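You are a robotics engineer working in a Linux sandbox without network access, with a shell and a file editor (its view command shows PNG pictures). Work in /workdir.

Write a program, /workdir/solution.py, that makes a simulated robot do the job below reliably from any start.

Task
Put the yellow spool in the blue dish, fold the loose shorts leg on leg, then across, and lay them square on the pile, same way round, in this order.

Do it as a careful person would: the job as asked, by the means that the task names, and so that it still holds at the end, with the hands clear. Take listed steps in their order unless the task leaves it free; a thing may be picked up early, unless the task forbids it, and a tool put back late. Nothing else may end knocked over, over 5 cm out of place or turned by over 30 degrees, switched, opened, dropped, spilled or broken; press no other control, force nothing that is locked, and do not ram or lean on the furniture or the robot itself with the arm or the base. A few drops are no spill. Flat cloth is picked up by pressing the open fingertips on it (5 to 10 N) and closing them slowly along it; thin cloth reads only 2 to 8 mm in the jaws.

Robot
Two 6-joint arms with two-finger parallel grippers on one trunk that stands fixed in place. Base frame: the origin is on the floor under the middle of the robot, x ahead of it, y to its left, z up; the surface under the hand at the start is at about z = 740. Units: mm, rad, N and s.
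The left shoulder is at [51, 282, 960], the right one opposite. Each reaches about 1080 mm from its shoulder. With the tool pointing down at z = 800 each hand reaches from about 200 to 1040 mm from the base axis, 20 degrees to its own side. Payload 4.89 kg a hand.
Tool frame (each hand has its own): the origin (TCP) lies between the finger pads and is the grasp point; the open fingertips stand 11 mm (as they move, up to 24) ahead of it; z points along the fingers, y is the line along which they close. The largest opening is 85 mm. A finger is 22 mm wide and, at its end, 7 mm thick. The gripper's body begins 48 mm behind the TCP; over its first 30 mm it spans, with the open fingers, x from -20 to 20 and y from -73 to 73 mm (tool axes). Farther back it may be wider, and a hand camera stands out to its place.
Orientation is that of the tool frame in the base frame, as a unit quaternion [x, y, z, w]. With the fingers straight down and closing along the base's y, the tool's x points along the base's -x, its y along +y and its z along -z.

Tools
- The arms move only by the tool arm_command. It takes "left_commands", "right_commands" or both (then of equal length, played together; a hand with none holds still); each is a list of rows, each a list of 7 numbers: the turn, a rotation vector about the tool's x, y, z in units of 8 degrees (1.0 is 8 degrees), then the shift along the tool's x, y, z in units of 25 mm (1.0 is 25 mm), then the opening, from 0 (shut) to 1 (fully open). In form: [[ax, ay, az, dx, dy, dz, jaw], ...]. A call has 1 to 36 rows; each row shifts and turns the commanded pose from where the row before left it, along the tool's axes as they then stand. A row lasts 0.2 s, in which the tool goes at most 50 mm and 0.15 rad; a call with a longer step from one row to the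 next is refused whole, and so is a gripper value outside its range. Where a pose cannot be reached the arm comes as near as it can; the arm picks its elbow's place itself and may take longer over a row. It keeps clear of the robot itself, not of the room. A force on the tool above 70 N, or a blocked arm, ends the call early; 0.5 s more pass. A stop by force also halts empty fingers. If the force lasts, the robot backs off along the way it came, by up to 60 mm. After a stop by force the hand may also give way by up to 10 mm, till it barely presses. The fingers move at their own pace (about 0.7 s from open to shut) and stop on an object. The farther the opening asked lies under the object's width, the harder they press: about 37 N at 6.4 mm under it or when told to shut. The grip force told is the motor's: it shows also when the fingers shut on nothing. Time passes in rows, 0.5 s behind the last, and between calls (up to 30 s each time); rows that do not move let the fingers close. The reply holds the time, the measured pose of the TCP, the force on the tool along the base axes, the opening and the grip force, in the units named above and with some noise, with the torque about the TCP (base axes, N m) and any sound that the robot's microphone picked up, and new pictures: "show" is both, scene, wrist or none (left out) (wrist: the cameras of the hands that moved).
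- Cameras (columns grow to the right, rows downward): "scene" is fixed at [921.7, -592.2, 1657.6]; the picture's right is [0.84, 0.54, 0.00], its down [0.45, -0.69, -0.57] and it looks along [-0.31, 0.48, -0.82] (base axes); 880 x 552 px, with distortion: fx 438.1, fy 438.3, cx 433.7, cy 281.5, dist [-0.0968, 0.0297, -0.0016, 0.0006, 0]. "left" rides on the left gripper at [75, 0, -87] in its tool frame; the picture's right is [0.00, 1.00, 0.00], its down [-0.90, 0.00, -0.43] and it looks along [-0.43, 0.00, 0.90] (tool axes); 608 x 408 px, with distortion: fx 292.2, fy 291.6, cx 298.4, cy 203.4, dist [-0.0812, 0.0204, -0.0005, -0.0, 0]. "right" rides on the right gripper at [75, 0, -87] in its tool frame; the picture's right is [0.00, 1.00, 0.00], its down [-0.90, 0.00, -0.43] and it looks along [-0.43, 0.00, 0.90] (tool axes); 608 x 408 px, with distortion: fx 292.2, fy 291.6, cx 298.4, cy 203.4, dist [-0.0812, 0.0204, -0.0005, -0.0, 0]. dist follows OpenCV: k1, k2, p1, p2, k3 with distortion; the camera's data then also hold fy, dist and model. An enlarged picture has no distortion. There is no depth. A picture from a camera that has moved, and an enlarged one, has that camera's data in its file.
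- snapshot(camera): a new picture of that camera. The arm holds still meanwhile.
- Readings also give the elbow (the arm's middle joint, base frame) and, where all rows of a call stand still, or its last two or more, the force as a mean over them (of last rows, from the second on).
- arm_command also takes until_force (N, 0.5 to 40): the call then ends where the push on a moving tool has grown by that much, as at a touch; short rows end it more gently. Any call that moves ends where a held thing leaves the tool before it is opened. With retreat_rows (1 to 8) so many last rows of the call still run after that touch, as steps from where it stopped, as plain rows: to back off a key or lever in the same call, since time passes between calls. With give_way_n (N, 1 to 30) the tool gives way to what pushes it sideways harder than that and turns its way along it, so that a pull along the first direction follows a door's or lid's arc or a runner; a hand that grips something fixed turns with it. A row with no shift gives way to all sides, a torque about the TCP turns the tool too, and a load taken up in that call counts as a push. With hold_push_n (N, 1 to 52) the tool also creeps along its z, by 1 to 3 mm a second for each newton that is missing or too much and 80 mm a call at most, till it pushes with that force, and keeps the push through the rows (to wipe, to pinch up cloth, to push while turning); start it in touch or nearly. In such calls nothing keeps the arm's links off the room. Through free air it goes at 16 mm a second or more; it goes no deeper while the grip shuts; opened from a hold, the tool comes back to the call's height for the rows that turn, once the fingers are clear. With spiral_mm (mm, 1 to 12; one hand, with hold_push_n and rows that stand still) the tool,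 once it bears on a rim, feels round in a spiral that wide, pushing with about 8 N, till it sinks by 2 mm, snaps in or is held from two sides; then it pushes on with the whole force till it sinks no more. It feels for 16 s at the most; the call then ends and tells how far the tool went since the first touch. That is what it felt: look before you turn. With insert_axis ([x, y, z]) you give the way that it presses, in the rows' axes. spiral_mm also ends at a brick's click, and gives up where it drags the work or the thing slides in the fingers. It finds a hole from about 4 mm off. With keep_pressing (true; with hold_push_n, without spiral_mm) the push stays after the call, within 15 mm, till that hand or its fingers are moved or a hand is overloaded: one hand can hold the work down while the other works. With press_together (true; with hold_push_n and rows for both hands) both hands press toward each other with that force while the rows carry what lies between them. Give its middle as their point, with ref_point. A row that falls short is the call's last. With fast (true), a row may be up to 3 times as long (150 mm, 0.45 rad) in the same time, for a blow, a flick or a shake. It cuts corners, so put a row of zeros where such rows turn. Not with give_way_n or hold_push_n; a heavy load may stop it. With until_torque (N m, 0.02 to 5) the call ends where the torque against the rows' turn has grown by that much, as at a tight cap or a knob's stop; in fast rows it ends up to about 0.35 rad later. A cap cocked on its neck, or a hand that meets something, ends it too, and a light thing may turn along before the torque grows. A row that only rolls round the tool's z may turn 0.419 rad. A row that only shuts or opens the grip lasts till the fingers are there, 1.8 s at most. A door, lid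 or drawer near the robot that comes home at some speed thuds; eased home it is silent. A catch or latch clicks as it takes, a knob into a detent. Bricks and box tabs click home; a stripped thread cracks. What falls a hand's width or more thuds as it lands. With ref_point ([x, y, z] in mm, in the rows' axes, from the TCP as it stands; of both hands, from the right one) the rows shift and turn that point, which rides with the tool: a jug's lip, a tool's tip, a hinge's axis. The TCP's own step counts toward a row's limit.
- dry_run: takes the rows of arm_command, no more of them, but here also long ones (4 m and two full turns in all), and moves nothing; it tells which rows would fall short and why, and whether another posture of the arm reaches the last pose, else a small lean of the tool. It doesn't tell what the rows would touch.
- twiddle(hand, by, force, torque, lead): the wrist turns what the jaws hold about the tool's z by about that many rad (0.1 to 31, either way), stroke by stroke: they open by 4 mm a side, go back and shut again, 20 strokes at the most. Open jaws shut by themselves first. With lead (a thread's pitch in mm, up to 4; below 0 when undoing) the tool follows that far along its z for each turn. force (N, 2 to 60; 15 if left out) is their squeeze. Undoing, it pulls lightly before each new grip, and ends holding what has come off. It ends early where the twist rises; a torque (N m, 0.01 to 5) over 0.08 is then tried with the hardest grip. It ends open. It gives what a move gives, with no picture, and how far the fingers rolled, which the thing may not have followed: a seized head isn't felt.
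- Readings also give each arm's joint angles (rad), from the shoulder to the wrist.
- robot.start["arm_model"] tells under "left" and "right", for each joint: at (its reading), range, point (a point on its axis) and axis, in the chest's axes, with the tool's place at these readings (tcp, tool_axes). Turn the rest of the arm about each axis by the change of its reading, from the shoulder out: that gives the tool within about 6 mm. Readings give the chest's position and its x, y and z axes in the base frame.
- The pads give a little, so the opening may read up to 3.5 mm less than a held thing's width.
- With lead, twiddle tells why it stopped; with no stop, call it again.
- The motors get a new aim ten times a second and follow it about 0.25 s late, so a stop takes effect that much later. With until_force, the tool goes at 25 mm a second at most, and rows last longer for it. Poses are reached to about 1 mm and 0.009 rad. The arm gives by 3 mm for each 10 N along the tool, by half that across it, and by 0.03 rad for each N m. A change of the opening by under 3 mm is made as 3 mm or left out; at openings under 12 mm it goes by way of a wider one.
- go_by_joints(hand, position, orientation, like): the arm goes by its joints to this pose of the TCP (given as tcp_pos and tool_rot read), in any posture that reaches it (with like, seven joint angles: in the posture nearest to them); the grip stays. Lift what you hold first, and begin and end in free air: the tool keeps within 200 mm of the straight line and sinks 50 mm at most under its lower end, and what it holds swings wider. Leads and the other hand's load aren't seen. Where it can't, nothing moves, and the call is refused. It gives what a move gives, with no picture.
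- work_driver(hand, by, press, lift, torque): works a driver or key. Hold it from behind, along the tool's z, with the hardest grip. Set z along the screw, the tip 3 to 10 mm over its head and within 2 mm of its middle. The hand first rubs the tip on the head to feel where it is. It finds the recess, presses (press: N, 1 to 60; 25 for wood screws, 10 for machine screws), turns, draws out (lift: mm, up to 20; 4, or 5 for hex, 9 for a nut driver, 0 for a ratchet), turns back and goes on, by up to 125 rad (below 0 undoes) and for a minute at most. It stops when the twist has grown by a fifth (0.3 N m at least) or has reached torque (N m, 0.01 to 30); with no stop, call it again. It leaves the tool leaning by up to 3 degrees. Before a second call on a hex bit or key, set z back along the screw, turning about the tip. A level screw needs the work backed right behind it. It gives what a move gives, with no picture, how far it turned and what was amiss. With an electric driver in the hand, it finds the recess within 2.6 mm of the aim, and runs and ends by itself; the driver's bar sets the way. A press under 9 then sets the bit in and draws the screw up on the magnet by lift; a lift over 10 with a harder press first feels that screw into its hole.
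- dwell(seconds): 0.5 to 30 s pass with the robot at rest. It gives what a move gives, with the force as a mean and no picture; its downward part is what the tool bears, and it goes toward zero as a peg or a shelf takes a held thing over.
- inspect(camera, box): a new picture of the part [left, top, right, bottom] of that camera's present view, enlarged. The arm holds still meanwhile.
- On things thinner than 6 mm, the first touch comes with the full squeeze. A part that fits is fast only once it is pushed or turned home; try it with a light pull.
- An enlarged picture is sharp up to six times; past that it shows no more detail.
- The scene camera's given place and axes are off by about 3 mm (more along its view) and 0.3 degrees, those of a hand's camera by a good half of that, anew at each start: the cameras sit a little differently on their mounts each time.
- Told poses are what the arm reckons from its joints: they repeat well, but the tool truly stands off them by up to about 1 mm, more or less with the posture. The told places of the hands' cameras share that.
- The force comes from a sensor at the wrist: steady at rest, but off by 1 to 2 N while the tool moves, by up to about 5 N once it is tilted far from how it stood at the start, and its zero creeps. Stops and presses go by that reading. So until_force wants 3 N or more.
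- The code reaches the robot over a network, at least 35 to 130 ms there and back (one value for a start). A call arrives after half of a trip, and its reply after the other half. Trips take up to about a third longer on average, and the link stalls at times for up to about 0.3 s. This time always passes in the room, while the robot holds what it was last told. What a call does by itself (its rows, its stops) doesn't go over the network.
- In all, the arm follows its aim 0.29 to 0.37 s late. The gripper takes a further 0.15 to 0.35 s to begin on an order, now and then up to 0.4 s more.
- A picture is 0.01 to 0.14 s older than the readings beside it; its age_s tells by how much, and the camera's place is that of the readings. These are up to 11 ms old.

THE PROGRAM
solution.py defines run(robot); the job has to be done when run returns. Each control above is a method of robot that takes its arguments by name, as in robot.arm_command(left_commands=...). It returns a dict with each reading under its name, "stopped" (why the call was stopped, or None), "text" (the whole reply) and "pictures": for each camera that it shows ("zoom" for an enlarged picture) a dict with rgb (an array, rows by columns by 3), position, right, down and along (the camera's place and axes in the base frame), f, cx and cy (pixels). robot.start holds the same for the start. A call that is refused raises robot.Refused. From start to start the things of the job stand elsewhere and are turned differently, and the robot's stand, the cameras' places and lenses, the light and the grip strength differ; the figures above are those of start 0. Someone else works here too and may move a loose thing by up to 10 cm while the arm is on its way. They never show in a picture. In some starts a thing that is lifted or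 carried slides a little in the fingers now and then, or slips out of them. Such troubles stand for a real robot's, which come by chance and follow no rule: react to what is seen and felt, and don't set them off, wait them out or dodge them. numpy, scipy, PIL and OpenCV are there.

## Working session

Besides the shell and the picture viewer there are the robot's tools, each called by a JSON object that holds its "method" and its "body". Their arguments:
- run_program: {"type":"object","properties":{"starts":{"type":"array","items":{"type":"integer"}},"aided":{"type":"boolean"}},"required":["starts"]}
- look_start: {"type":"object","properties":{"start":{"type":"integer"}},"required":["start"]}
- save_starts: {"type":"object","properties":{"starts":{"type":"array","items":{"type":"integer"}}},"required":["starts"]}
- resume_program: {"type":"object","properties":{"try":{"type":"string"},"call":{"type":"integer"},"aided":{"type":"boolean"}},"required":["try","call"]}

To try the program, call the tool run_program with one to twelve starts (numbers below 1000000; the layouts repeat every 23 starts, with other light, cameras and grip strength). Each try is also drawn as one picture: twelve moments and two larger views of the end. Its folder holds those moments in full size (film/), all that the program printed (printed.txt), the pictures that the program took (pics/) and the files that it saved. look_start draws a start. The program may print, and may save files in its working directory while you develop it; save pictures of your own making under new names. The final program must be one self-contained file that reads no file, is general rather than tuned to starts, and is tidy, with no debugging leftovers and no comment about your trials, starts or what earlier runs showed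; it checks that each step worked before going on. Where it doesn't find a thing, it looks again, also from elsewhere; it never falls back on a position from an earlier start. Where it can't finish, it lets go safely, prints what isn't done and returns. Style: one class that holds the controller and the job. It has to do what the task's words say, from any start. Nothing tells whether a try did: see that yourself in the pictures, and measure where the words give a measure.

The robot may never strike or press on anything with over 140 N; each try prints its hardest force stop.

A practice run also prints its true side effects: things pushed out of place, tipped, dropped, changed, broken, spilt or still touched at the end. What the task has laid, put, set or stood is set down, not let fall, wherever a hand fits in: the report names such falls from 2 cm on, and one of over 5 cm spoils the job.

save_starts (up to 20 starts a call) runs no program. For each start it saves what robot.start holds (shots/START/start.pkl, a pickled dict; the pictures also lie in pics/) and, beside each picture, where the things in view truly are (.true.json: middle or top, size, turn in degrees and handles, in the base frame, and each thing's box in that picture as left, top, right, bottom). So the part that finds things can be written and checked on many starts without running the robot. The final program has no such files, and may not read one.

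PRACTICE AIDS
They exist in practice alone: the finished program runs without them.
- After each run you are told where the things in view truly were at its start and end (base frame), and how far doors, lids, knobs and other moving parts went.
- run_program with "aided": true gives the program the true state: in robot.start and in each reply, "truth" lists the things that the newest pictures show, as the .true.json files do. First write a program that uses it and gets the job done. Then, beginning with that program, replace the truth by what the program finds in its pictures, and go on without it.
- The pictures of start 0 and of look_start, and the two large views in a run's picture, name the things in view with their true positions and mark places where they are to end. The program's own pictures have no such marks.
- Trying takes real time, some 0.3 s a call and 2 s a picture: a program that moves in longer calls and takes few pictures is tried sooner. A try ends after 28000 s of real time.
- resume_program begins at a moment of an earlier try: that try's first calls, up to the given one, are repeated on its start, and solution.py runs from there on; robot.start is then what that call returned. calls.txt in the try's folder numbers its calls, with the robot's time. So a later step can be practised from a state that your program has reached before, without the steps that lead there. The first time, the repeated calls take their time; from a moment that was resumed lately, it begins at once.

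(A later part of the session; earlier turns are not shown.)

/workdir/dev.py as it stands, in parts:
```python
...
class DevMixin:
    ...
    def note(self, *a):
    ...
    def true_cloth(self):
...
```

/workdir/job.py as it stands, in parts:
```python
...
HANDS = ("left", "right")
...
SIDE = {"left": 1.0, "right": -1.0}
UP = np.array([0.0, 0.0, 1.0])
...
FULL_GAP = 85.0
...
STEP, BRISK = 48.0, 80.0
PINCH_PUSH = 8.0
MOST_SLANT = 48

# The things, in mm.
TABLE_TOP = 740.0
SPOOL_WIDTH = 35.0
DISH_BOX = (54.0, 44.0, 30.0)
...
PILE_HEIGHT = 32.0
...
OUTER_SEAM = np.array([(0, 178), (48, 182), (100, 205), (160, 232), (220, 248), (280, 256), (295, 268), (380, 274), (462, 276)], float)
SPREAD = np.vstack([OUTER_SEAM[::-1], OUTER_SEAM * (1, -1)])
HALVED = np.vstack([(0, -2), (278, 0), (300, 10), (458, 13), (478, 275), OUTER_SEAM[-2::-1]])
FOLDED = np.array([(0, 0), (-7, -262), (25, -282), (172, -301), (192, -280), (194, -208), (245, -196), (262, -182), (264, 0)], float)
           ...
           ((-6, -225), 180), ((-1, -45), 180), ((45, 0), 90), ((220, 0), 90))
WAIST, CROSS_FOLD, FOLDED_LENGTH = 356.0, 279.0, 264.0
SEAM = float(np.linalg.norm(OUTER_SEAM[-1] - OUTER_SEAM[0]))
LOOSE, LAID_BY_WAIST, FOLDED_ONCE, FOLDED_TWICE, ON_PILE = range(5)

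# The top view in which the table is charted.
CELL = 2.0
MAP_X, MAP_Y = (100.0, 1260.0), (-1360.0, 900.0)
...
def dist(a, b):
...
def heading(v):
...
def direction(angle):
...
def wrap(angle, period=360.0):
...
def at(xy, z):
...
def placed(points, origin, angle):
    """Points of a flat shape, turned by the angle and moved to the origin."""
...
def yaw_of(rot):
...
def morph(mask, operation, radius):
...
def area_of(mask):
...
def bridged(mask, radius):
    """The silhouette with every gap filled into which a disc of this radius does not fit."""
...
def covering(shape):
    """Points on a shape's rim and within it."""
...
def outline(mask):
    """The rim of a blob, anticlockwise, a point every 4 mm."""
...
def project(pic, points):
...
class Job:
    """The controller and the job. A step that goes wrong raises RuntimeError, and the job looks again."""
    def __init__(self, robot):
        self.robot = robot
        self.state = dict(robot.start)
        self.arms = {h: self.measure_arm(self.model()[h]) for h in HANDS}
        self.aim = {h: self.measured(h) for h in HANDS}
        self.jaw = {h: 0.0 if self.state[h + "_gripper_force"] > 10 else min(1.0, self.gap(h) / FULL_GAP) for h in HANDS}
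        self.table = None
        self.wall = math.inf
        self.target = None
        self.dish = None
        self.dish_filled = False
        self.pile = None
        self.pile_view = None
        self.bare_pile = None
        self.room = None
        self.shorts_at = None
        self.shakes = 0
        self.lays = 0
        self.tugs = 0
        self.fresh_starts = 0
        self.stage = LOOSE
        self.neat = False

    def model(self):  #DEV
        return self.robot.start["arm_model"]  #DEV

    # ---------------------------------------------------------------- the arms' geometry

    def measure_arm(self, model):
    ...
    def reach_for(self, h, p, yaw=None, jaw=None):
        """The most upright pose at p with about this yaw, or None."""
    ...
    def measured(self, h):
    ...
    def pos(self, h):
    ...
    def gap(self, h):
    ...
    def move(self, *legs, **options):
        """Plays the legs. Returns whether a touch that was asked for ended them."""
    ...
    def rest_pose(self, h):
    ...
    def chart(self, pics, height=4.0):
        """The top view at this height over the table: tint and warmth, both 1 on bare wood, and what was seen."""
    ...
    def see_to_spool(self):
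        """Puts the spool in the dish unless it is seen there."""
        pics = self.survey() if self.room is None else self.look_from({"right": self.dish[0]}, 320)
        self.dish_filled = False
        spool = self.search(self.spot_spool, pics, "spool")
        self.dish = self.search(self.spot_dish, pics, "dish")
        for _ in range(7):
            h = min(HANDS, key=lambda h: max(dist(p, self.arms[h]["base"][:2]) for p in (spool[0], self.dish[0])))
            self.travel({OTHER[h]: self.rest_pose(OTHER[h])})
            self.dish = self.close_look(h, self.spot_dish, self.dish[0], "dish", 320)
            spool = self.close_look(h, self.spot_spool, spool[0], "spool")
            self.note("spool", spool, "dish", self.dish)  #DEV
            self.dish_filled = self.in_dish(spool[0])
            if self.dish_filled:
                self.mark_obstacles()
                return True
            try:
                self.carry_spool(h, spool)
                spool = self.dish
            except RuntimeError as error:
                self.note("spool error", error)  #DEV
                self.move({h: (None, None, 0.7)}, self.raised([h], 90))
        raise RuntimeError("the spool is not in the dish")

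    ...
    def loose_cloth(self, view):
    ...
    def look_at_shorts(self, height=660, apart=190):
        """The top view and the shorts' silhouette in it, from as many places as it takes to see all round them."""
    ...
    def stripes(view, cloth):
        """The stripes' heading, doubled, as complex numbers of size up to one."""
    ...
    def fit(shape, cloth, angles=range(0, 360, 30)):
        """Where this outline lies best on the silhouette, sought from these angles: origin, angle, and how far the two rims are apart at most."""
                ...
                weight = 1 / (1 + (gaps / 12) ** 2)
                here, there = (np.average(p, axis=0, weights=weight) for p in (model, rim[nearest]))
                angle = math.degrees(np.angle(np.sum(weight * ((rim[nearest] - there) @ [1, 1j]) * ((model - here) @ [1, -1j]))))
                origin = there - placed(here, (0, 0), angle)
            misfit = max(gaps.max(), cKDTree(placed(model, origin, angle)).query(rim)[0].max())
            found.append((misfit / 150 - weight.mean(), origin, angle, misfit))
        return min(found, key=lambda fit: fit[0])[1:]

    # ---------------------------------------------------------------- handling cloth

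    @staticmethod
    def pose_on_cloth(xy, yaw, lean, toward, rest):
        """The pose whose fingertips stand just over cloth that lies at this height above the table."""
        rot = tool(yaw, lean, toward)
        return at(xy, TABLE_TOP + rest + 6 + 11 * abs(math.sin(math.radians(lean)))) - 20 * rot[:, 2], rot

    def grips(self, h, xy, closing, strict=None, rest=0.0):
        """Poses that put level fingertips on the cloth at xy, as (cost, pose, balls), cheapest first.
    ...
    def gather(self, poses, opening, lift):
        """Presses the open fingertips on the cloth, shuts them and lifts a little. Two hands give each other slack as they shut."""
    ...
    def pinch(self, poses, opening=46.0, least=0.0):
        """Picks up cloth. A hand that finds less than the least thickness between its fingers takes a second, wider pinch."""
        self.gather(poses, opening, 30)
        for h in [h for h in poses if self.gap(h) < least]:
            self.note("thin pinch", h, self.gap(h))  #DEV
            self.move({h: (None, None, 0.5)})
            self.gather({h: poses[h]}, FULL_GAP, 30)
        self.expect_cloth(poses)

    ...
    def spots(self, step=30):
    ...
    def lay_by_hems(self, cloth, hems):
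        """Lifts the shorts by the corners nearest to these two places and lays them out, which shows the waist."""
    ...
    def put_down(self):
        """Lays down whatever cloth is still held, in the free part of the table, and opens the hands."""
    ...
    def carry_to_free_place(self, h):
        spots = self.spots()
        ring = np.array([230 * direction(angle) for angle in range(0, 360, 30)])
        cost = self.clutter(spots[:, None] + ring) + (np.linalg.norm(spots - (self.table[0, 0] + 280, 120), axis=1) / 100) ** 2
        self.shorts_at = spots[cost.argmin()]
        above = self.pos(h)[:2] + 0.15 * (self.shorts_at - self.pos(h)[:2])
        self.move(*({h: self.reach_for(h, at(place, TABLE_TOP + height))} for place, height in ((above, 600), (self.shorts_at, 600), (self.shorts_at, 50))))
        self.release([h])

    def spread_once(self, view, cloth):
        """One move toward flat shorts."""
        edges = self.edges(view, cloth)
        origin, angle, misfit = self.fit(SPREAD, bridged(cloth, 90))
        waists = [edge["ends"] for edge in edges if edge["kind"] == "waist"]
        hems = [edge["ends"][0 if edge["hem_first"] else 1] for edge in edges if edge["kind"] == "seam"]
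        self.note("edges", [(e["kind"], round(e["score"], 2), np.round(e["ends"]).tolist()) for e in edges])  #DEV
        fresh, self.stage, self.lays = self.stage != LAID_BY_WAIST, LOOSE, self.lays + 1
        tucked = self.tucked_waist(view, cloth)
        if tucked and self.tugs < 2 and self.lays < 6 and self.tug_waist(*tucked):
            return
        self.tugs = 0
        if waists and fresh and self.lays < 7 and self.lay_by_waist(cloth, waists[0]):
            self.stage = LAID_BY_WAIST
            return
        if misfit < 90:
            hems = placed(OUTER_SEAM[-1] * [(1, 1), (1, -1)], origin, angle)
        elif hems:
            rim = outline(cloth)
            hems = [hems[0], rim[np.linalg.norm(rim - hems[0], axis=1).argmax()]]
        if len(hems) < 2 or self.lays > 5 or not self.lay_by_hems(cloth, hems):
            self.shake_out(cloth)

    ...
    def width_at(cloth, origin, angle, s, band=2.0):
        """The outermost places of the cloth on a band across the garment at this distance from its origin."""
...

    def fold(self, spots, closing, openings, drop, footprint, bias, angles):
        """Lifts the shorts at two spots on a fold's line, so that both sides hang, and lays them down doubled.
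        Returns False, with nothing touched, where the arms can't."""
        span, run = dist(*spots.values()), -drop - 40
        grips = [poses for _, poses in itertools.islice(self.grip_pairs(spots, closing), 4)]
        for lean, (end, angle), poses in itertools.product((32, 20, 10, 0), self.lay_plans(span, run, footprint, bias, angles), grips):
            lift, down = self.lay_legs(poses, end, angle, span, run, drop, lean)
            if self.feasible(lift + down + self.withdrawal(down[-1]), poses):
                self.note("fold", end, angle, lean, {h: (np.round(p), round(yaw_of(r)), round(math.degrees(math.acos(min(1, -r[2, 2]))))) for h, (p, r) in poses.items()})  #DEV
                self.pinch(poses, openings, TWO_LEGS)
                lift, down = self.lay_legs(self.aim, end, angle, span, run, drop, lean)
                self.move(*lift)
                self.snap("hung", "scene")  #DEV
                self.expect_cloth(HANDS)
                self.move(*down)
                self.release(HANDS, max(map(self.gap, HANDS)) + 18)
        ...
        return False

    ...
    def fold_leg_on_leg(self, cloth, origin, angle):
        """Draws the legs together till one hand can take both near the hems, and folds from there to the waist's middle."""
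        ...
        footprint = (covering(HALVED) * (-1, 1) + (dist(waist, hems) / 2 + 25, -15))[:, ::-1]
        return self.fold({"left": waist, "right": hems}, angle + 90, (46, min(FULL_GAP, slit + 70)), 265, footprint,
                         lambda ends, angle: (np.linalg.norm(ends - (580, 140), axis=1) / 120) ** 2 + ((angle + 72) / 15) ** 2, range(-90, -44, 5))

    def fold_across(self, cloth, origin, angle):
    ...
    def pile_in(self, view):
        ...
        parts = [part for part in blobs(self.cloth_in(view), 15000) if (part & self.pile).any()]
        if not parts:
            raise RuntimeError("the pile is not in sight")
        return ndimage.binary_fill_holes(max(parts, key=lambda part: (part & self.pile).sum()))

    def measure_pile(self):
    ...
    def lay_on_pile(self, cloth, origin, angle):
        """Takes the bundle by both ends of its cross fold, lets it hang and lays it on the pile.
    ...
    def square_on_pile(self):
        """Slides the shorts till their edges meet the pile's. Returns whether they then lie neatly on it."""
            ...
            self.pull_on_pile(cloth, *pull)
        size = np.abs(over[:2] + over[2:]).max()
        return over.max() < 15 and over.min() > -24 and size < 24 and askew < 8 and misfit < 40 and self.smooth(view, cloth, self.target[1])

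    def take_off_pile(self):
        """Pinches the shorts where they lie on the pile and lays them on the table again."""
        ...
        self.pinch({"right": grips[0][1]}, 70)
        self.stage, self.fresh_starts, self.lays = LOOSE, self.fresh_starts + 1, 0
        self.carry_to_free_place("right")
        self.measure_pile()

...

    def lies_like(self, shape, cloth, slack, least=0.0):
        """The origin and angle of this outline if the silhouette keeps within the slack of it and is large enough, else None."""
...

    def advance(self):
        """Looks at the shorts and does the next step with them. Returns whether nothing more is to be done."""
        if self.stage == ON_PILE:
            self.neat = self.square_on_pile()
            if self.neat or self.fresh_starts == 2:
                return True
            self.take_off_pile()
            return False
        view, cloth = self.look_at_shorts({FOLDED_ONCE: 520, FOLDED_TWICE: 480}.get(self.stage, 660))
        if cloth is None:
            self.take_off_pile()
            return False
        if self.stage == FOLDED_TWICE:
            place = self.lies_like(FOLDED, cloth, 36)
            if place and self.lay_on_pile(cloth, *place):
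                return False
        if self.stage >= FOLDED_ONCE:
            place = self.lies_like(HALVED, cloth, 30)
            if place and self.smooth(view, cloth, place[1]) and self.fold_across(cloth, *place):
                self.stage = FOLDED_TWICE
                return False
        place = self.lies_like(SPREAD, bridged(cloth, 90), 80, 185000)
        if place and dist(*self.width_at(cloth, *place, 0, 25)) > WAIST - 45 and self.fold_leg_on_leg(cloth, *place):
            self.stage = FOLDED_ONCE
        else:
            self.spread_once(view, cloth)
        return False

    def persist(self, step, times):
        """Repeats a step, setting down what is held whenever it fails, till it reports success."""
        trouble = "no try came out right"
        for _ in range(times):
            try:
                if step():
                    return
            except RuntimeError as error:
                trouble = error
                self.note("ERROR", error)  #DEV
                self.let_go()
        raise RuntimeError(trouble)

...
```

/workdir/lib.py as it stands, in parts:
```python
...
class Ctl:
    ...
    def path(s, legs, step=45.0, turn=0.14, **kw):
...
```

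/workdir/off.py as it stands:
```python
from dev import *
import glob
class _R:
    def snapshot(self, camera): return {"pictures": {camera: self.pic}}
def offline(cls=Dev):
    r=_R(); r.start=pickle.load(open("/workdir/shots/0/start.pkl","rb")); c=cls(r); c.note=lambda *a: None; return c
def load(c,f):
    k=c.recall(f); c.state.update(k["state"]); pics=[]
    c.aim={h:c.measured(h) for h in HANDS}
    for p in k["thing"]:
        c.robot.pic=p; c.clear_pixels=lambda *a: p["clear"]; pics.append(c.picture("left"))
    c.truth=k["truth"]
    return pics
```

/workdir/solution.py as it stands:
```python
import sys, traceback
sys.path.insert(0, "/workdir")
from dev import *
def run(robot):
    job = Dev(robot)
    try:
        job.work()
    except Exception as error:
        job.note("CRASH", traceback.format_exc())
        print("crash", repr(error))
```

```bash
cd /workdir; cat > v/g.py <<'E'
import sys; sys.path.insert(0,"/workdir")
from off import *
c=offline(); c.show=lambda *a,**k: None
for f in sorted(glob.glob("runs/03[56]_start*/k_*_look.pkl"))+sorted(glob.glob("runs/029_start*/k_*_look.pkl")):
    pics=load(c,f); view=c.chart(pics); cloth=c.loose_cloth(view)
    if cloth is None or area_of(bridged(cloth,90))<150000: continue
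    b=bridged(cloth,90); o,a,m=c.fit(SPREAD,b)
    if m>110: continue
    g=np.angle(c.stripes(view,cloth)[cloth].mean(),deg=True)/2
    o2,a2,m2=c.fit(SPREAD,b,g+np.array([-15,15,165,195]))
    t=c.true_cloth(); oc=np.array(t["own_corners"])[:,:2]; ta=heading(oc[:2].mean(0)-oc[2:].mean(0))
    print(f[5:-9], f"free {wrap(a-ta):5.0f} {m:4.0f} | grain {wrap(g-ta,180):4.0f} -> {wrap(a2-ta):5.0f} {m2:4.0f}  area {area_of(b)/1000:.0f}", "***" if abs(wrap(a-a2))>5 else "",flush=True)
E
time python3 v/g.py; cat v/smoke2.py
```

```text
035_start191/k_20 free    -4   33 | grain   -3 ->    -4   32  area 209 
035_start191/k_22 free    -4   62 | grain   -2 ->    -2   42  area 199 
035_start195/k_34 free    -0   25 | grain   -1 ->    -0   25  area 219 
035_start195/k_36 free     0   22 | grain   -1 ->     0   21  area 210 
035_start201/k_10 free     7   66 | grain   10 ->     7   62  area 195 
035_start201/k_12 free    10  101 | grain   13 ->     9   99  area 185 
035_start206/k_12 free     1   74 | grain   -0 ->     1   74  area 189 
035_start206/k_14 free    -0   86 | grain   -1 ->    -2   78  area 183 
035_start209/k_24 free     2   53 | grain    2 ->     3   51  area 192 
035_start209/k_26 free     2   67 | grain    2 ->     4   60  area 190 
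035_start218/k_14 free     2   78 | grain   -1 ->    -1   80  area 194 
035_start218/k_16 free     1   73 | grain   -1 ->    -3   79  area 189 
035_start224/k_28 free    -4   56 | grain   -7 ->    -4   56  area 199 
035_start224/k_32 free    -1   93 | grain   -4 ->     1   88  area 174 
035_start229/k_14 free    -0   25 | grain    1 ->    -1   23  area 235 
035_start229/k_16 free    -1   20 | grain    1 ->    -0   19  area 221 
035_start232/k_24 free     5   80 | grain    3 ->    -0   99  area 173 ***
035_start232/k_32 free    30   99 | grain   10 ->    20  138  area 160 ***
035_start247/k_10 free    -5   35 | grain   -6 ->    -5   34  area 207 
035_start247/k_12 free    -5   77 | grain   -5 ->    -2   53  area 196 
035_start247/k_38 free    12  106 | grain    4 ->    12  106  area 183 
035_start255/k_14 free    -2   38 | grain   -3 ->    -2   38  area 226 
035_start255/k_16 free    -2   59 | grain   -2 ->    -2   59  area 216 
035_start255/k_52 free    -1   37 | grain   -2 ->    -1   35  area 212 
035_start278/k_14 free    -2   51 | grain   -2 ->    -1   50  area 206 
035_start278/k_16 free     1   60 | grain    0 ->     0   59  area 199 
036_start286/k_14 free    -8   68 | grain  -11 ->    -8   68  area 197 
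036_start286/k_16 free   -10  104 | grain  -13 ->   -10  103  area 187 
036_start287/k_14 free     1   28 | grain    1 ->     2   28  area 217 
036_start287/k_16 free     1   36 | grain    0 ->     0   30  area 210 
036_start290/k_22 free    -3   37 | grain   -1 ->    -3   37  area 219 
036_start290/k_24 free    -4   57 | grain   -2 ->    -5   56  area 211 
036_start293/k_16 free     1   30 | grain    1 ->     1   30  area 226 
036_start293/k_18 free    -0   16 | grain    1 ->    -0   16  area 218 
036_start298/k_18 free     4   28 | grain    5 ->     4   26  area 215 
036_start298/k_20 free     3   53 | grain    3 ->     3   52  area 204 
036_start299/k_12 free     1   23 | grain    2 ->     1   23  area 229 
036_start299/k_14 free     1   15 | grain    2 ->     1   15  area 219 
036_start301/k_22 free     2   21 | grain    2 ->     2   20  area 212 
036_start301/k_24 free     1   37 | grain    3 ->    -1   47  area 207 
036_start310/k_18 free    97   87 | grain   14 ->     9   92  area 188 ***
036_start310/k_20 free     2   79 | grain    2 ->     6   77  area 184 
036_start310/k_22 free     8   94 | grain   -0 ->    -3   82  area 187 ***
036_start310/k_32 free     2   29 | grain   -0 ->     1   27  area 224 
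036_start310/k_34 free     1   17 | grain   -1 ->     0   17  area 212 
036_start316/k_12 free     0   18 | grain   -2 ->    -0   18  area 226 
036_start316/k_14 free     1   24 | grain   -1 ->    -0   25  area 215 
036_start324/k_12 free     1   83 | grain    2 ->     1   82  area 173 
036_start324/k_16 free     7   65 | grain    8 ->     5   51  area 191 
036_start324/k_18 free     6   75 | grain    7 ->     7   77  area 192 
036_start339/k_10 free    -1   19 | grain   -0 ->    -1   20  area 234 
036_start339/k_12 free    -1   16 | grain    1 ->    -0   14  area 221 
036_start347/k_14 free     2   51 | grain    0 ->     2   50  area 227 
036_start347/k_16 free     1   34 | grain   -0 ->     1   34  area 215 
029_start138/k_12 free     1   12 | grain    2 ->     1   12  area 225 
029_start138/k_14 free     3   45 | grain    2 ->     1   35  area 212 
029_start139/k_16 free    -0   22 | grain   -0 ->    -1   22  area 221 
029_start139/k_18 free    -2   32 | grain   -1 ->     1   27  area 214 
029_start140/k_12 free    -3   26 | grain   -2 ->    -2   26  area 216 
029_start140/k_14 free    -3   29 | grain   -1 ->    -2   27  area 214 
029_start142/k_14 free    -5   37 | grain   -5 ->    -5   37  area 209 
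029_start142/k_16 free    -5   70 | grain   -4 ->    -3   48  area 200 
029_start145/k_18 free    -0   48 | grain   -1 ->    -0   47  area 220 
029_start145/k_20 free    -0   53 | grain    0 ->    -0   53  area 212 
029_start146/k_12 free     2   33 | grain    3 ->     2   31  area 232 
029_start146/k_14 free     1   11 | grain    3 ->     1   12  area 218 
029_start150/k_18 free    -1   17 | grain    0 ->    -1   16  area 227 
029_start150/k_20 free    -0   20 | grain    0 ->    -1   19  area 217 
029_start155/k_10 free     3   19 | grain    3 ->     2   18  area 230 
029_start155/k_12 free     2   21 | grain    2 ->     1   21  area 219 
029_start160/k_20 free    -3   24 | grain   -0 ->    -3   23  area 223 
029_start160/k_22 free    -1   24 | grain    1 ->    -1   25  area 213 
029_start163/k_12 free    -1   25 | grain   -1 ->    -1   25  area 214 
029_start163/k_14 free    -1   28 | grain   -0 ->     0   22  area 211 
029_start178/k_22 free     1   26 | grain   -1 ->     0   25  area 224 
029_start178/k_24 free     1   20 | grain   -1 ->     1   19  area 212 
029_start186/k_12 free     1   37 | grain    2 ->     0   36  area 204 
029_start186/k_22 free    -5   41 | grain   -5 ->    -4   36  area 206 
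029_start186/k_24 free    -6   61 | grain   -5 ->    -3   43  area 201 
import sys; sys.path.insert(0,"/workdir")
from off import *
os.chdir("/tmp")
class F(Dev):
    g=10
    def move(self,*legs,**o):
        if not self.feasible(legs): print("   INFEASIBLE move", sys._getframe(1).f_code.co_name, sys._getframe(2).f_code.co_name)
        for h,t in self.tracks(legs).items(): self.aim[h]=t[-1][:2]; self.jaw[h]=t[-1][2]
    show=keep=peek=snap=lambda *a,**k: None
    def gap(self,h): return self.g
    def measured(self,h): return self.aim[h] if hasattr(self,"aim") else super().measured(h)
def use(c,f):
    o=offline(); pics=load(o,f); it=itertools.cycle(pics); c.picture=lambda h: next(it); return pics
for d in ("94","137","109"):
    fs=sorted(glob.glob(f"/workdir/runs/028_start{d}/k_*_pile.pkl"))
    c=offline(F); c.robot.dwell=lambda seconds: {}; c.recall(fs[0]); c.note=lambda *a: print("   ",*a)
    use(c,fs[0]); c.measure_pile(); 
    use(c,fs[1]); c.stage=ON_PILE; c.measure_pile=lambda: None; print(c.advance())
f="/workdir/runs/028_start109/k_12_look.pkl"; c.recall(f); use(c,f); c.g=2.5; c.advance()
real	1m52.597s
user	1m50.360s
sys	0m5.567s
```

```bash
cd /workdir; python3 - <<'E'
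s=open("job.py").read()
def rep(a,b,n=1):
    global s
    assert s.count(a)==n,(a,s.count(a))
    s=s.replace(a,b)
rep('''MOST_SLANT = 48
''','''MOST_SLANT = 48

# The clock's readings, in s, after which the shorts are no longer taken off the pile again, and no longer spread anew.
LAST_FRESH_START, LAST_SPREADING = 900.0, 1350.0
''')
rep('self.measure_arm(self.model()[h])','self.measure_arm(self.model()[h])  #DEV\n        #FINAL self.arms = {h: self.measure_arm(robot.start["arm_model"][h]) for h in HANDS}' ) if False else None
rep('''        self.arms = {h: self.measure_arm(self.model()[h]) for h in HANDS}
''','''        self.arms = {h: self.measure_arm(robot.start["arm_model"][h]) for h in HANDS}
''')
rep('''    def model(self):  #DEV
        return self.robot.start["arm_model"]  #DEV

''','')
rep('''        self.fresh_starts = 0
''','')
rep('''                self.note("spool error", error)  #DEV
''','''                print("Taking the spool again:", error)
''')
rep('''    # ---------------------------------------------------------------- handling cloth
''','''    def fit_spread(self, view, cloth):
        """The fit of the spread pair's outline, with its legs along the stripes."""
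        grain = np.angle(self.stripes(view, cloth)[cloth].mean(), deg=True) / 2
        return self.fit(SPREAD, bridged(cloth, 90), grain + np.array([-15, 15, 165, 195]))

    def lies_like(self, shape, cloth, slack):
        """The origin and angle of this outline if the silhouette keeps within the slack of it, else None."""
        origin, angle, misfit = self.fit(shape, cloth)
        self.note("fit", len(shape), origin, angle, "misfit", misfit, "area", area_of(cloth))  #DEV
        return (origin, angle) if misfit < slack else None

    def smooth(self, view, cloth, angle):
        """Whether no flap lies on top with its stripes across this heading."""
        grain = (self.stripes(view, cloth) / (direction(angle) @ [1, 1j]) ** 2).real
        self.note("flaps", area_of(morph(cloth, cv2.MORPH_ERODE, 12) & (grain < -0.1)))  #DEV
        return area_of(morph(cloth, cv2.MORPH_ERODE, 12) & (grain < -0.1)) < 2000

    # ---------------------------------------------------------------- handling cloth
''')
a=s.index("    def lies_like(self, shape, cloth, slack, least=0.0):"); 
s=s[:a]+'''    def advance(self):
        """Looks at the shorts and does the next step with them. Returns whether nothing more is to be done."""
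        if self.stage == ON_PILE:
            self.neat = self.square_on_pile()
            if self.neat or self.state["clock"] > LAST_FRESH_START:
                return True
            print("The shorts are not neat on the pile; folding them again.")
            self.take_off_pile()
            return False
        view, cloth = self.look_at_shorts({FOLDED_ONCE: 520, FOLDED_TWICE: 480}.get(self.stage, 660))
        if cloth is None:
            self.take_off_pile()
            return False
        if self.stage == FOLDED_TWICE:
            place = self.lies_like(FOLDED, cloth, 36)
            if place and self.lay_on_pile(cloth, *place):
                return False
        if self.stage >= FOLDED_ONCE:
            place = self.lies_like(HALVED, cloth, 30)
            if place and self.smooth(view, cloth, place[1]) and self.fold_across(cloth, *place):
                self.stage = FOLDED_TWICE
                return False
            print("The fold did not come out right; spreading the shorts again.")
        origin, angle, misfit = self.fit_spread(view, cloth)
        self.note("fit", len(SPREAD), origin, angle, "misfit", misfit, "area", area_of(bridged(cloth, 90)))  #DEV
        flat = misfit < 80 and area_of(bridged(cloth, 90)) > 185000 and dist(*self.width_at(cloth, origin, angle, 0, 25)) > WAIST - 45
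        if flat and self.fold_leg_on_leg(cloth, origin, angle):
            self.stage = FOLDED_ONCE
            return False
        if self.state["clock"] > LAST_SPREADING:
            return True
        self.spread_once(view, cloth, placed(OUTER_SEAM[-1] * [(1, 1), (1, -1)], origin, angle) if misfit < 90 else None)
        return False

    def persist(self, step, times):
        """Repeats a step till it reports that it is through. Whenever it fails, what is held is set down first."""
        trouble = "no attempt came out right"
        for _ in range(times):
            try:
                if step():
                    return
            except TROUBLES as error:
                trouble = error
                print("Setting down and looking again:", error)
                self.note("ERROR", error)  #DEV
                self.let_go()
        raise RuntimeError(trouble)

    def let_go(self):
        for _ in range(3):
            try:
                return self.put_down()
            except TROUBLES as error:
                print("Trouble in letting go:", error)

    def outcome(self):
        if self.neat:
            return "The spool is in the dish, and the shorts lie folded on the pile."
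        if self.stage == ON_PILE:
            return "Not done: the shorts are on the pile, but not neat."
        return "Not done: the shorts would not lie flat, so they are not folded and not on the pile."

    def work(self):
        steps = [("putting the spool in the dish", self.see_to_spool, 3),
                 ("folding the shorts and laying them on the pile", self.advance, 60),
                 ("making sure that the spool is still in the dish", self.see_to_spool, 2)]
        for i, (_, step, times) in enumerate(steps):
            try:
                self.persist(step, times)
            except RuntimeError as error:
                print(f"Not done ({error}):", "; ".join(name for name, _, _ in steps[i:]))
                break
        else:
            print(self.outcome())
        self.let_go()


def run(robot):
    Job(robot).work()
'''
rep('''LOOSE, LAID_BY_WAIST, FOLDED_ONCE, FOLDED_TWICE, ON_PILE = range(5)
''','''LOOSE, LAID_BY_WAIST, FOLDED_ONCE, FOLDED_TWICE, ON_PILE = range(5)
# What a step raises when it goes wrong, or when a silhouette lacks the part that is to be measured.
TROUBLES = (RuntimeError, ValueError, IndexError)
''')
rep('''    def spread_once(self, view, cloth):
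        """One move toward flat shorts."""
        edges = self.edges(view, cloth)
        origin, angle, misfit = self.fit(SPREAD, bridged(cloth, 90))
        waists = [edge["ends"] for edge in edges if edge["kind"] == "waist"]
        hems = [edge["ends"][0 if edge["hem_first"] else 1] for edge in edges if edge["kind"] == "seam"]
''','''    def spread_once(self, view, cloth, hems):
        """One move toward flat shorts. The hems' outer corners are given where the outline shows them."""
        edges = self.edges(view, cloth)
        waists = [edge["ends"] for edge in edges if edge["kind"] == "waist"]
        seams = [edge["ends"][0 if edge["hem_first"] else 1] for edge in edges if edge["kind"] == "seam"]
''')
rep('''        if misfit < 90:
            hems = placed(OUTER_SEAM[-1] * [(1, 1), (1, -1)], origin, angle)
        elif hems:
            rim = outline(cloth)
            hems = [hems[0], rim[np.linalg.norm(rim - hems[0], axis=1).argmax()]]
        if len(hems) < 2 or self.lays > 5 or not self.lay_by_hems(cloth, hems):
''','''        if hems is None and seams:
            rim = outline(cloth)
            hems = [seams[0], rim[np.linalg.norm(rim - seams[0], axis=1).argmax()]]
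        if hems is None or self.lays > 5 or not self.lay_by_hems(cloth, hems):
''')
rep('''        self.shorts_at = spots[cost.argmin()]
''','''        self.shorts_at, self.stage = spots[cost.argmin()], LOOSE
''')
rep('''        if not parts:
            raise RuntimeError("the shorts are not on the pile")
''','''        if not parts:
            self.stage = LOOSE
            raise RuntimeError("the shorts are not on the pile")
''')
rep('''        self.stage, self.fresh_starts, self.lays = LOOSE, self.fresh_starts + 1, 0
''','''        self.lays = 0
''')
rep('''            self.gather({h: poses[h]}, FULL_GAP, 30)
''','''            self.gather({h: poses[h]}, min(openings[h] + 20, FULL_GAP), 30)
''')
rep('''        self.gather(poses, opening, 30)
        for h in''','''        self.gather(poses, opening, 30)
        openings = dict(zip(poses, np.broadcast_to(opening, len(poses))))
        for h in''')
rep('''        size = np.abs(over[:2] + over[2:]).max()
''','''        size = np.abs(over[:2] + over[2:]).max()
        print(f"On the pile: {askew:.0f} degrees askew, edges from {-over.min():.0f} mm within the pile's to {over.max():.0f} mm beyond them.")
''')
open("job.py","w").write(s)
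E
cat > build.py <<'E'
import re
L=[l for l in open("job.py").read().split("\n") if not l.rstrip().endswith("#DEV")]
s="\n".join(L); assert "#DEV" not in s and "self.note" not in s
open("solution.py","w").write(s)
E
python3 build.py; python3 -m pyflakes solution.py 2>&1 | head; grep -n "self\.\(show\|keep\|snap\|peek\|truth\|dbg\|chosen\|slants\|pile_note\|log_move\|fitted\)" solution.py; wc solution.py; awk 'length>150' solution.py | wc -l; python3 v/smoke2.py 2>&1 | cut -c1-200 | tail -30
```

```text
python3.13: No module named pyflakes
 1384  9404 75845 solution.py
7
    neat False
The shorts are not neat on the pile; folding them again.
False
    fit 9 [ 698.  -385.5] -14.441551151790836 misfit 8.080311362645205 area 70760.0
    hem 33 [ 174. -250.]
    on pile off [-2.  5.] 4.6 misfit 35 over(near,right,far,left) [  3. -15.  -5.   8.] area 67088.0 | true None None
    pull [ 174. -250.] -80 [  9. -33.] 0 16
    on pile off [-2.  5.] 4.6 misfit 35 over(near,right,far,left) [  3. -15.  -5.   8.] area 67088.0 | true None None
On the pile: 5 degrees askew, edges from 15 mm within the pile's to 8 mm beyond them.
    flaps 0.0
    neat True
True
Traceback (most recent call last):
  File "/workdir/v/smoke2.py", line 19, in <module>
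    f="/workdir/runs/028_start109/k_12_look.pkl"; c.recall(f); use(c,f); c.g=2.5; c.advance()
                                                                                  ~~~~~~~~~^^
  File "/workdir/job.py", line 1338, in advance
    self.neat = self.square_on_pile()
                ~~~~~~~~~~~~~~~~~~~^^
  File "/workdir/dev.py", line 69, in square_on_pile
    neat = super().square_on_pile(); self.note("neat", neat)
  File "/workdir/job.py", line 1304, in square_on_pile
    view, cloth = self.shorts_on_pile()
                  ~~~~~~~~~~~~~~~~~~~^^
  File "/workdir/job.py", line 1151, in shorts_on_pile
    whole, bare = self.pile_in(view), self.pile_in(self.bare_pile)
                  ~~~~~~~~~~~~^^^^^^
  File "/workdir/job.py", line 1134, in pile_in
    raise RuntimeError("the pile is not in sight")
RuntimeError: the pile is not in sight
```

```bash
cd /workdir; awk 'length>145 {print FNR": "length": "$0}' solution.py; cat > v/names.py <<'E'
import ast,builtins,symtable,sys
src=open("solution.py").read(); top=symtable.symtable(src,"s","exec")
G={s.get_name() for s in top.get_symbols()}|set(dir(builtins))
def walk(t):
    for s in t.get_symbols():
        if s.is_global() and s.get_name() not in G: print("undefined",t.get_name(),s.get_name())
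        if t.get_type()==symtable.SymbolTableType.FUNCTION and s.is_local() and not s.is_referenced() and s.get_name() not in("_","self",".0") and not any(s.get_name() in [x.get_name() for x in c.get_symbols()] for c in t.get_children()): print("unused",t.get_name(),s.get_name())
    for c in t.get_children(): walk(c)
walk(top)
tree=ast.parse(src); attrs={}; defs=set()
for n in ast.walk(tree):
    if isinstance(n,ast.FunctionDef): defs.add(n.name)
    if isinstance(n,ast.Attribute) and isinstance(n.value,ast.Name) and n.value.id=="self": attrs.setdefault(n.attr,set()).add(type(n.ctx).__name__)
for a,c in attrs.items():
    if a not in defs and c!={"Load","Store"}: print("attr",a,c)
used={n.id for n in ast.walk(tree) if isinstance(n,ast.Name) and isinstance(n.ctx,ast.Load)}|set(attrs)
print("never used:",[d for d in defs|{s.get_name() for s in top.get_symbols()} if d not in used])
E
python3 v/names.py
```

```text
684: 146:         """Where this outline lies best on the silhouette, sought from these angles: origin, angle, and how far the two rims are apart at most."""
780: 160:         return [{"step": step, **{h: (poses[h][0] - 35 * poses[h][1][:, 2] + rise * UP,) for h in HANDS if h in poses}} for step, rise in ((20, 0), (STEP, 45))]
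871: 147:                 p, yaw = at(place + SIDE[h] * width / 2 * direction(line + share * swing), TABLE_TOP + height), yaw_of(poses[h][1]) + share * swing
1003: 158:                 self.move({h: (None, None, 0.6)}, {h: self.reach_for(h, at(self.pos(h), max(self.pos(h)[2], TABLE_TOP + 160)), yaw_of(self.aim[h][1])) or ()})
1014: 156:         self.move(*({h: self.reach_for(h, at(place, TABLE_TOP + height))} for place, height in ((above, 600), (self.shorts_at, 600), (self.shorts_at, 50))))
1095: 147:                          lambda ends, angle: (np.linalg.norm(ends - (580, 140), axis=1) / 120) ** 2 + ((angle + 72) / 15) ** 2, range(-90, -44, 5))
1099: 146:         return self.fold({"left": ends[0] + 28 * across, "right": ends[1] - 36 * across}, angle, (70, FULL_GAP), 290, covering(FOLDED) + (0, 125),
1176: 159:                     tips[h] = at(placed(ends[h] + shift + hang * direction(angle), *self.target), TABLE_TOP + PILE_HEIGHT + 17 * (1 - free) + hang + clearance)
1198: 159:             lift = [{"step": 40, **{h: (p + at(run * direction(angle), rise), rot) for h, (p, rot) in grips.items()}} for run, rise in ((60, 115), (130, 315))]
1226: 159:         ways = [[{"left": (None, None, (self.gap("left") + 25) / FULL_GAP)}, {"step": 20, "left": (p - 40 * rot[:, 2] + at(ahead / 4 * direction(angle), 5),)},
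1227: 161:                  {"left": (p - 40 * rot[:, 2] + at(150 * leftward + ahead * direction(angle), 70),)}, {"left": self.rest_pose("left")}] for ahead in (0, 40, 80)]
unused blobs least
unused tracks start
unused tracks step
unused tracks p
unused tracks rot
unused tracks jaw
unused tracks q
unused tracks new_jaw
unused raised by
unused look_from height
unused search spot
unused gather slack
unused gather line
unused pinch least
unused withdrawal poses
unused withdrawal rise
unused release opening
unused take_tail way
unused lay_legs held
unused lay_legs middle
unused lay_legs pair
unused lay_legs low
unused lay_by_hems swing
unused lay_by_waist line
unused pile_plan spots
unused pile_plan angle
unused pile_plan ahead
unused pile_plan right
unused pile_plan run
unused pile_plan rise
unused lay_on_pile across
unused lay_on_pile p
unused lay_on_pile rot
never used: ['FOLDED_LENGTH', '__init__', 'work']
```

```bash
cd /workdir; python3 - <<'E'
s=open("job.py").read()
def rep(a,b,n=1):
    global s
    assert s.count(a)==n,(a,s.count(a))
    s=s.replace(a,b)
rep("WAIST, CROSS_FOLD, FOLDED_LENGTH = 356.0, 279.0, 264.0","WAIST, CROSS_FOLD = 356.0, 279.0")
rep('''        """Where this outline lies best on the silhouette, sought from these angles: origin, angle, and how far the two rims are apart at most."""''',
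'''        """Where this outline lies best on the silhouette, sought from these angles:
        its origin, its angle, and how far the two rims are apart at most."""''')
rep('''        return [{"step": step, **{h: (poses[h][0] - 35 * poses[h][1][:, 2] + rise * UP,) for h in HANDS if h in poses}} for step, rise in ((20, 0), (STEP, 45))]
''','''        drawn = {h: poses[h][0] - 35 * poses[h][1][:, 2] for h in HANDS if h in poses}
        return [{"step": step, **{h: (p + rise * UP,) for h, p in drawn.items()}} for step, rise in ((20, 0), (STEP, 45))]
''')
rep('''                p, yaw = at(place + SIDE[h] * width / 2 * direction(line + share * swing), TABLE_TOP + height), yaw_of(poses[h][1]) + share * swing
''','''                p = at(place + SIDE[h] * width / 2 * direction(line + share * swing), TABLE_TOP + height)
                yaw = yaw_of(poses[h][1]) + share * swing
''')
rep('''                self.move({h: (None, None, 0.6)}, {h: self.reach_for(h, at(self.pos(h), max(self.pos(h)[2], TABLE_TOP + 160)), yaw_of(self.aim[h][1])) or ()})
''','''                clear = at(self.pos(h), max(self.pos(h)[2], TABLE_TOP + 160))
                self.move({h: (None, None, 0.6)}, {h: self.reach_for(h, clear, yaw_of(self.aim[h][1])) or ()})
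''')
rep('''        self.move(*({h: self.reach_for(h, at(place, TABLE_TOP + height))} for place, height in ((above, 600), (self.shorts_at, 600), (self.shorts_at, 50))))
''','''        way = (above, 600), (self.shorts_at, 600), (self.shorts_at, 50)
        self.move(*({h: self.reach_for(h, at(place, TABLE_TOP + height))} for place, height in way))
''')
rep('''        return self.fold({"left": waist, "right": hems}, angle + 90, (46, min(FULL_GAP, slit + 70)), 265, footprint,
                         lambda ends, angle: (np.linalg.norm(ends - (580, 140), axis=1) / 120) ** 2 + ((angle + 72) / 15) ** 2, range(-90, -44, 5))
''','''        return self.fold({"left": waist, "right": hems}, angle + 90, (46, min(FULL_GAP, slit + 70)), 265, footprint,
                         (580, 140), -72, range(-90, -44, 5))
''')
rep('''        return self.fold({"left": ends[0] + 28 * across, "right": ends[1] - 36 * across}, angle, (70, FULL_GAP), 290, covering(FOLDED) + (0, 125),
                         lambda ends, angle: (np.linalg.norm(ends - (520, 0), axis=1) / 120) ** 2 + (angle / 15) ** 2, range(-30, 31, 5))
''','''        spots = {"left": ends[0] + 28 * across, "right": ends[1] - 36 * across}
        return self.fold(spots, angle, (70, FULL_GAP), 290, covering(FOLDED) + (0, 125), (520, 0), 0, range(-30, 31, 5))
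''')
rep('''    def fold(self, spots, closing, openings, drop, footprint, bias, angles):
        """Lifts the shorts at two spots on a fold's line, so that both sides hang, and lays them down doubled.
        Returns False, with nothing touched, where the arms can't."""
        span, run = dist(*spots.values()), -drop - 40
''','''    def fold(self, spots, closing, openings, drop, footprint, best_end, best_angle, angles):
        """Lifts the shorts at two spots on a fold's line, so that both sides hang, and lays them down doubled,
        near the best place and angle. Returns False, with nothing touched, where the arms can't."""
        def bias(ends, angle):
            return (np.linalg.norm(ends - best_end, axis=1) / 120) ** 2 + ((angle - best_angle) / 15) ** 2

        span, run = dist(*spots.values()), -drop - 40
''')
rep('''                    tips[h] = at(placed(ends[h] + shift + hang * direction(angle), *self.target), TABLE_TOP + PILE_HEIGHT + 17 * (1 - free) + hang + clearance)
''','''                    height = PILE_HEIGHT + 17 * (1 - free) + hang + clearance
                    tips[h] = at(placed(ends[h] + shift + hang * direction(angle), *self.target), TABLE_TOP + height)
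''')
rep('''            lift = [{"step": 40, **{h: (p + at(run * direction(angle), rise), rot) for h, (p, rot) in grips.items()}} for run, rise in ((60, 115), (130, 315))]
''','''            lift = [{"step": 40, **{h: (p + at(run * direction(angle), rise), rot) for h, (p, rot) in grips.items()}}
                    for run, rise in ((60, 115), (130, 315))]
''')
rep('''        ways = [[{"left": (None, None, (self.gap("left") + 25) / FULL_GAP)}, {"step": 20, "left": (p - 40 * rot[:, 2] + at(ahead / 4 * direction(angle), 5),)},
                 {"left": (p - 40 * rot[:, 2] + at(150 * leftward + ahead * direction(angle), 70),)}, {"left": self.rest_pose("left")}] for ahead in (0, 40, 80)]
''','''        ways = [[{"left": (None, None, (self.gap("left") + 25) / FULL_GAP)},
                 {"left": (p - 40 * rot[:, 2] + at(ahead / 4 * direction(angle), 5),), "step": 20},
                 {"left": (p - 40 * rot[:, 2] + at(150 * leftward + ahead * direction(angle), 70),)},
                 {"left": self.rest_pose("left")}] for ahead in (0, 40, 80)]
''')
open("job.py","w").write(s)
E
python3 build.py; python3 v/names.py | grep -v "^unused"
python3 - <<'E'
import sys; sys.path.insert(0,"/workdir")
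from off import *
c=offline(); ims=[]
for d in ("299","286","316"):
  fs=sorted(glob.glob(f"runs/036_start{d}/k_*_pile.pkl"))
  for f in fs[:2]:
    load(c,fs[1]); T=c.target; pics=load(c,f); px=560
    P=placed(np.dstack(np.meshgrid(np.linspace(330,-70,px),np.linspace(60,-340,px),indexing="ij")),*T)
    u,v,_=project(pics[0],np.dstack([P,np.full(P.shape[:2],778)])); im=cv2.remap(pics[0]["rgb"],u.astype(np.float32),v.astype(np.float32),cv2.INTER_CUBIC).astype(np.float32)
    ims.append((np.clip(im/np.percentile(im,85),0,1)**.6*255).astype(np.uint8)[...,::-1])
cv2.imwrite("v/s.jpg",np.vstack([np.hstack(ims[0::2]),np.hstack(ims[1::2])]))
E
```

```text
never used: ['__init__', 'work']
```

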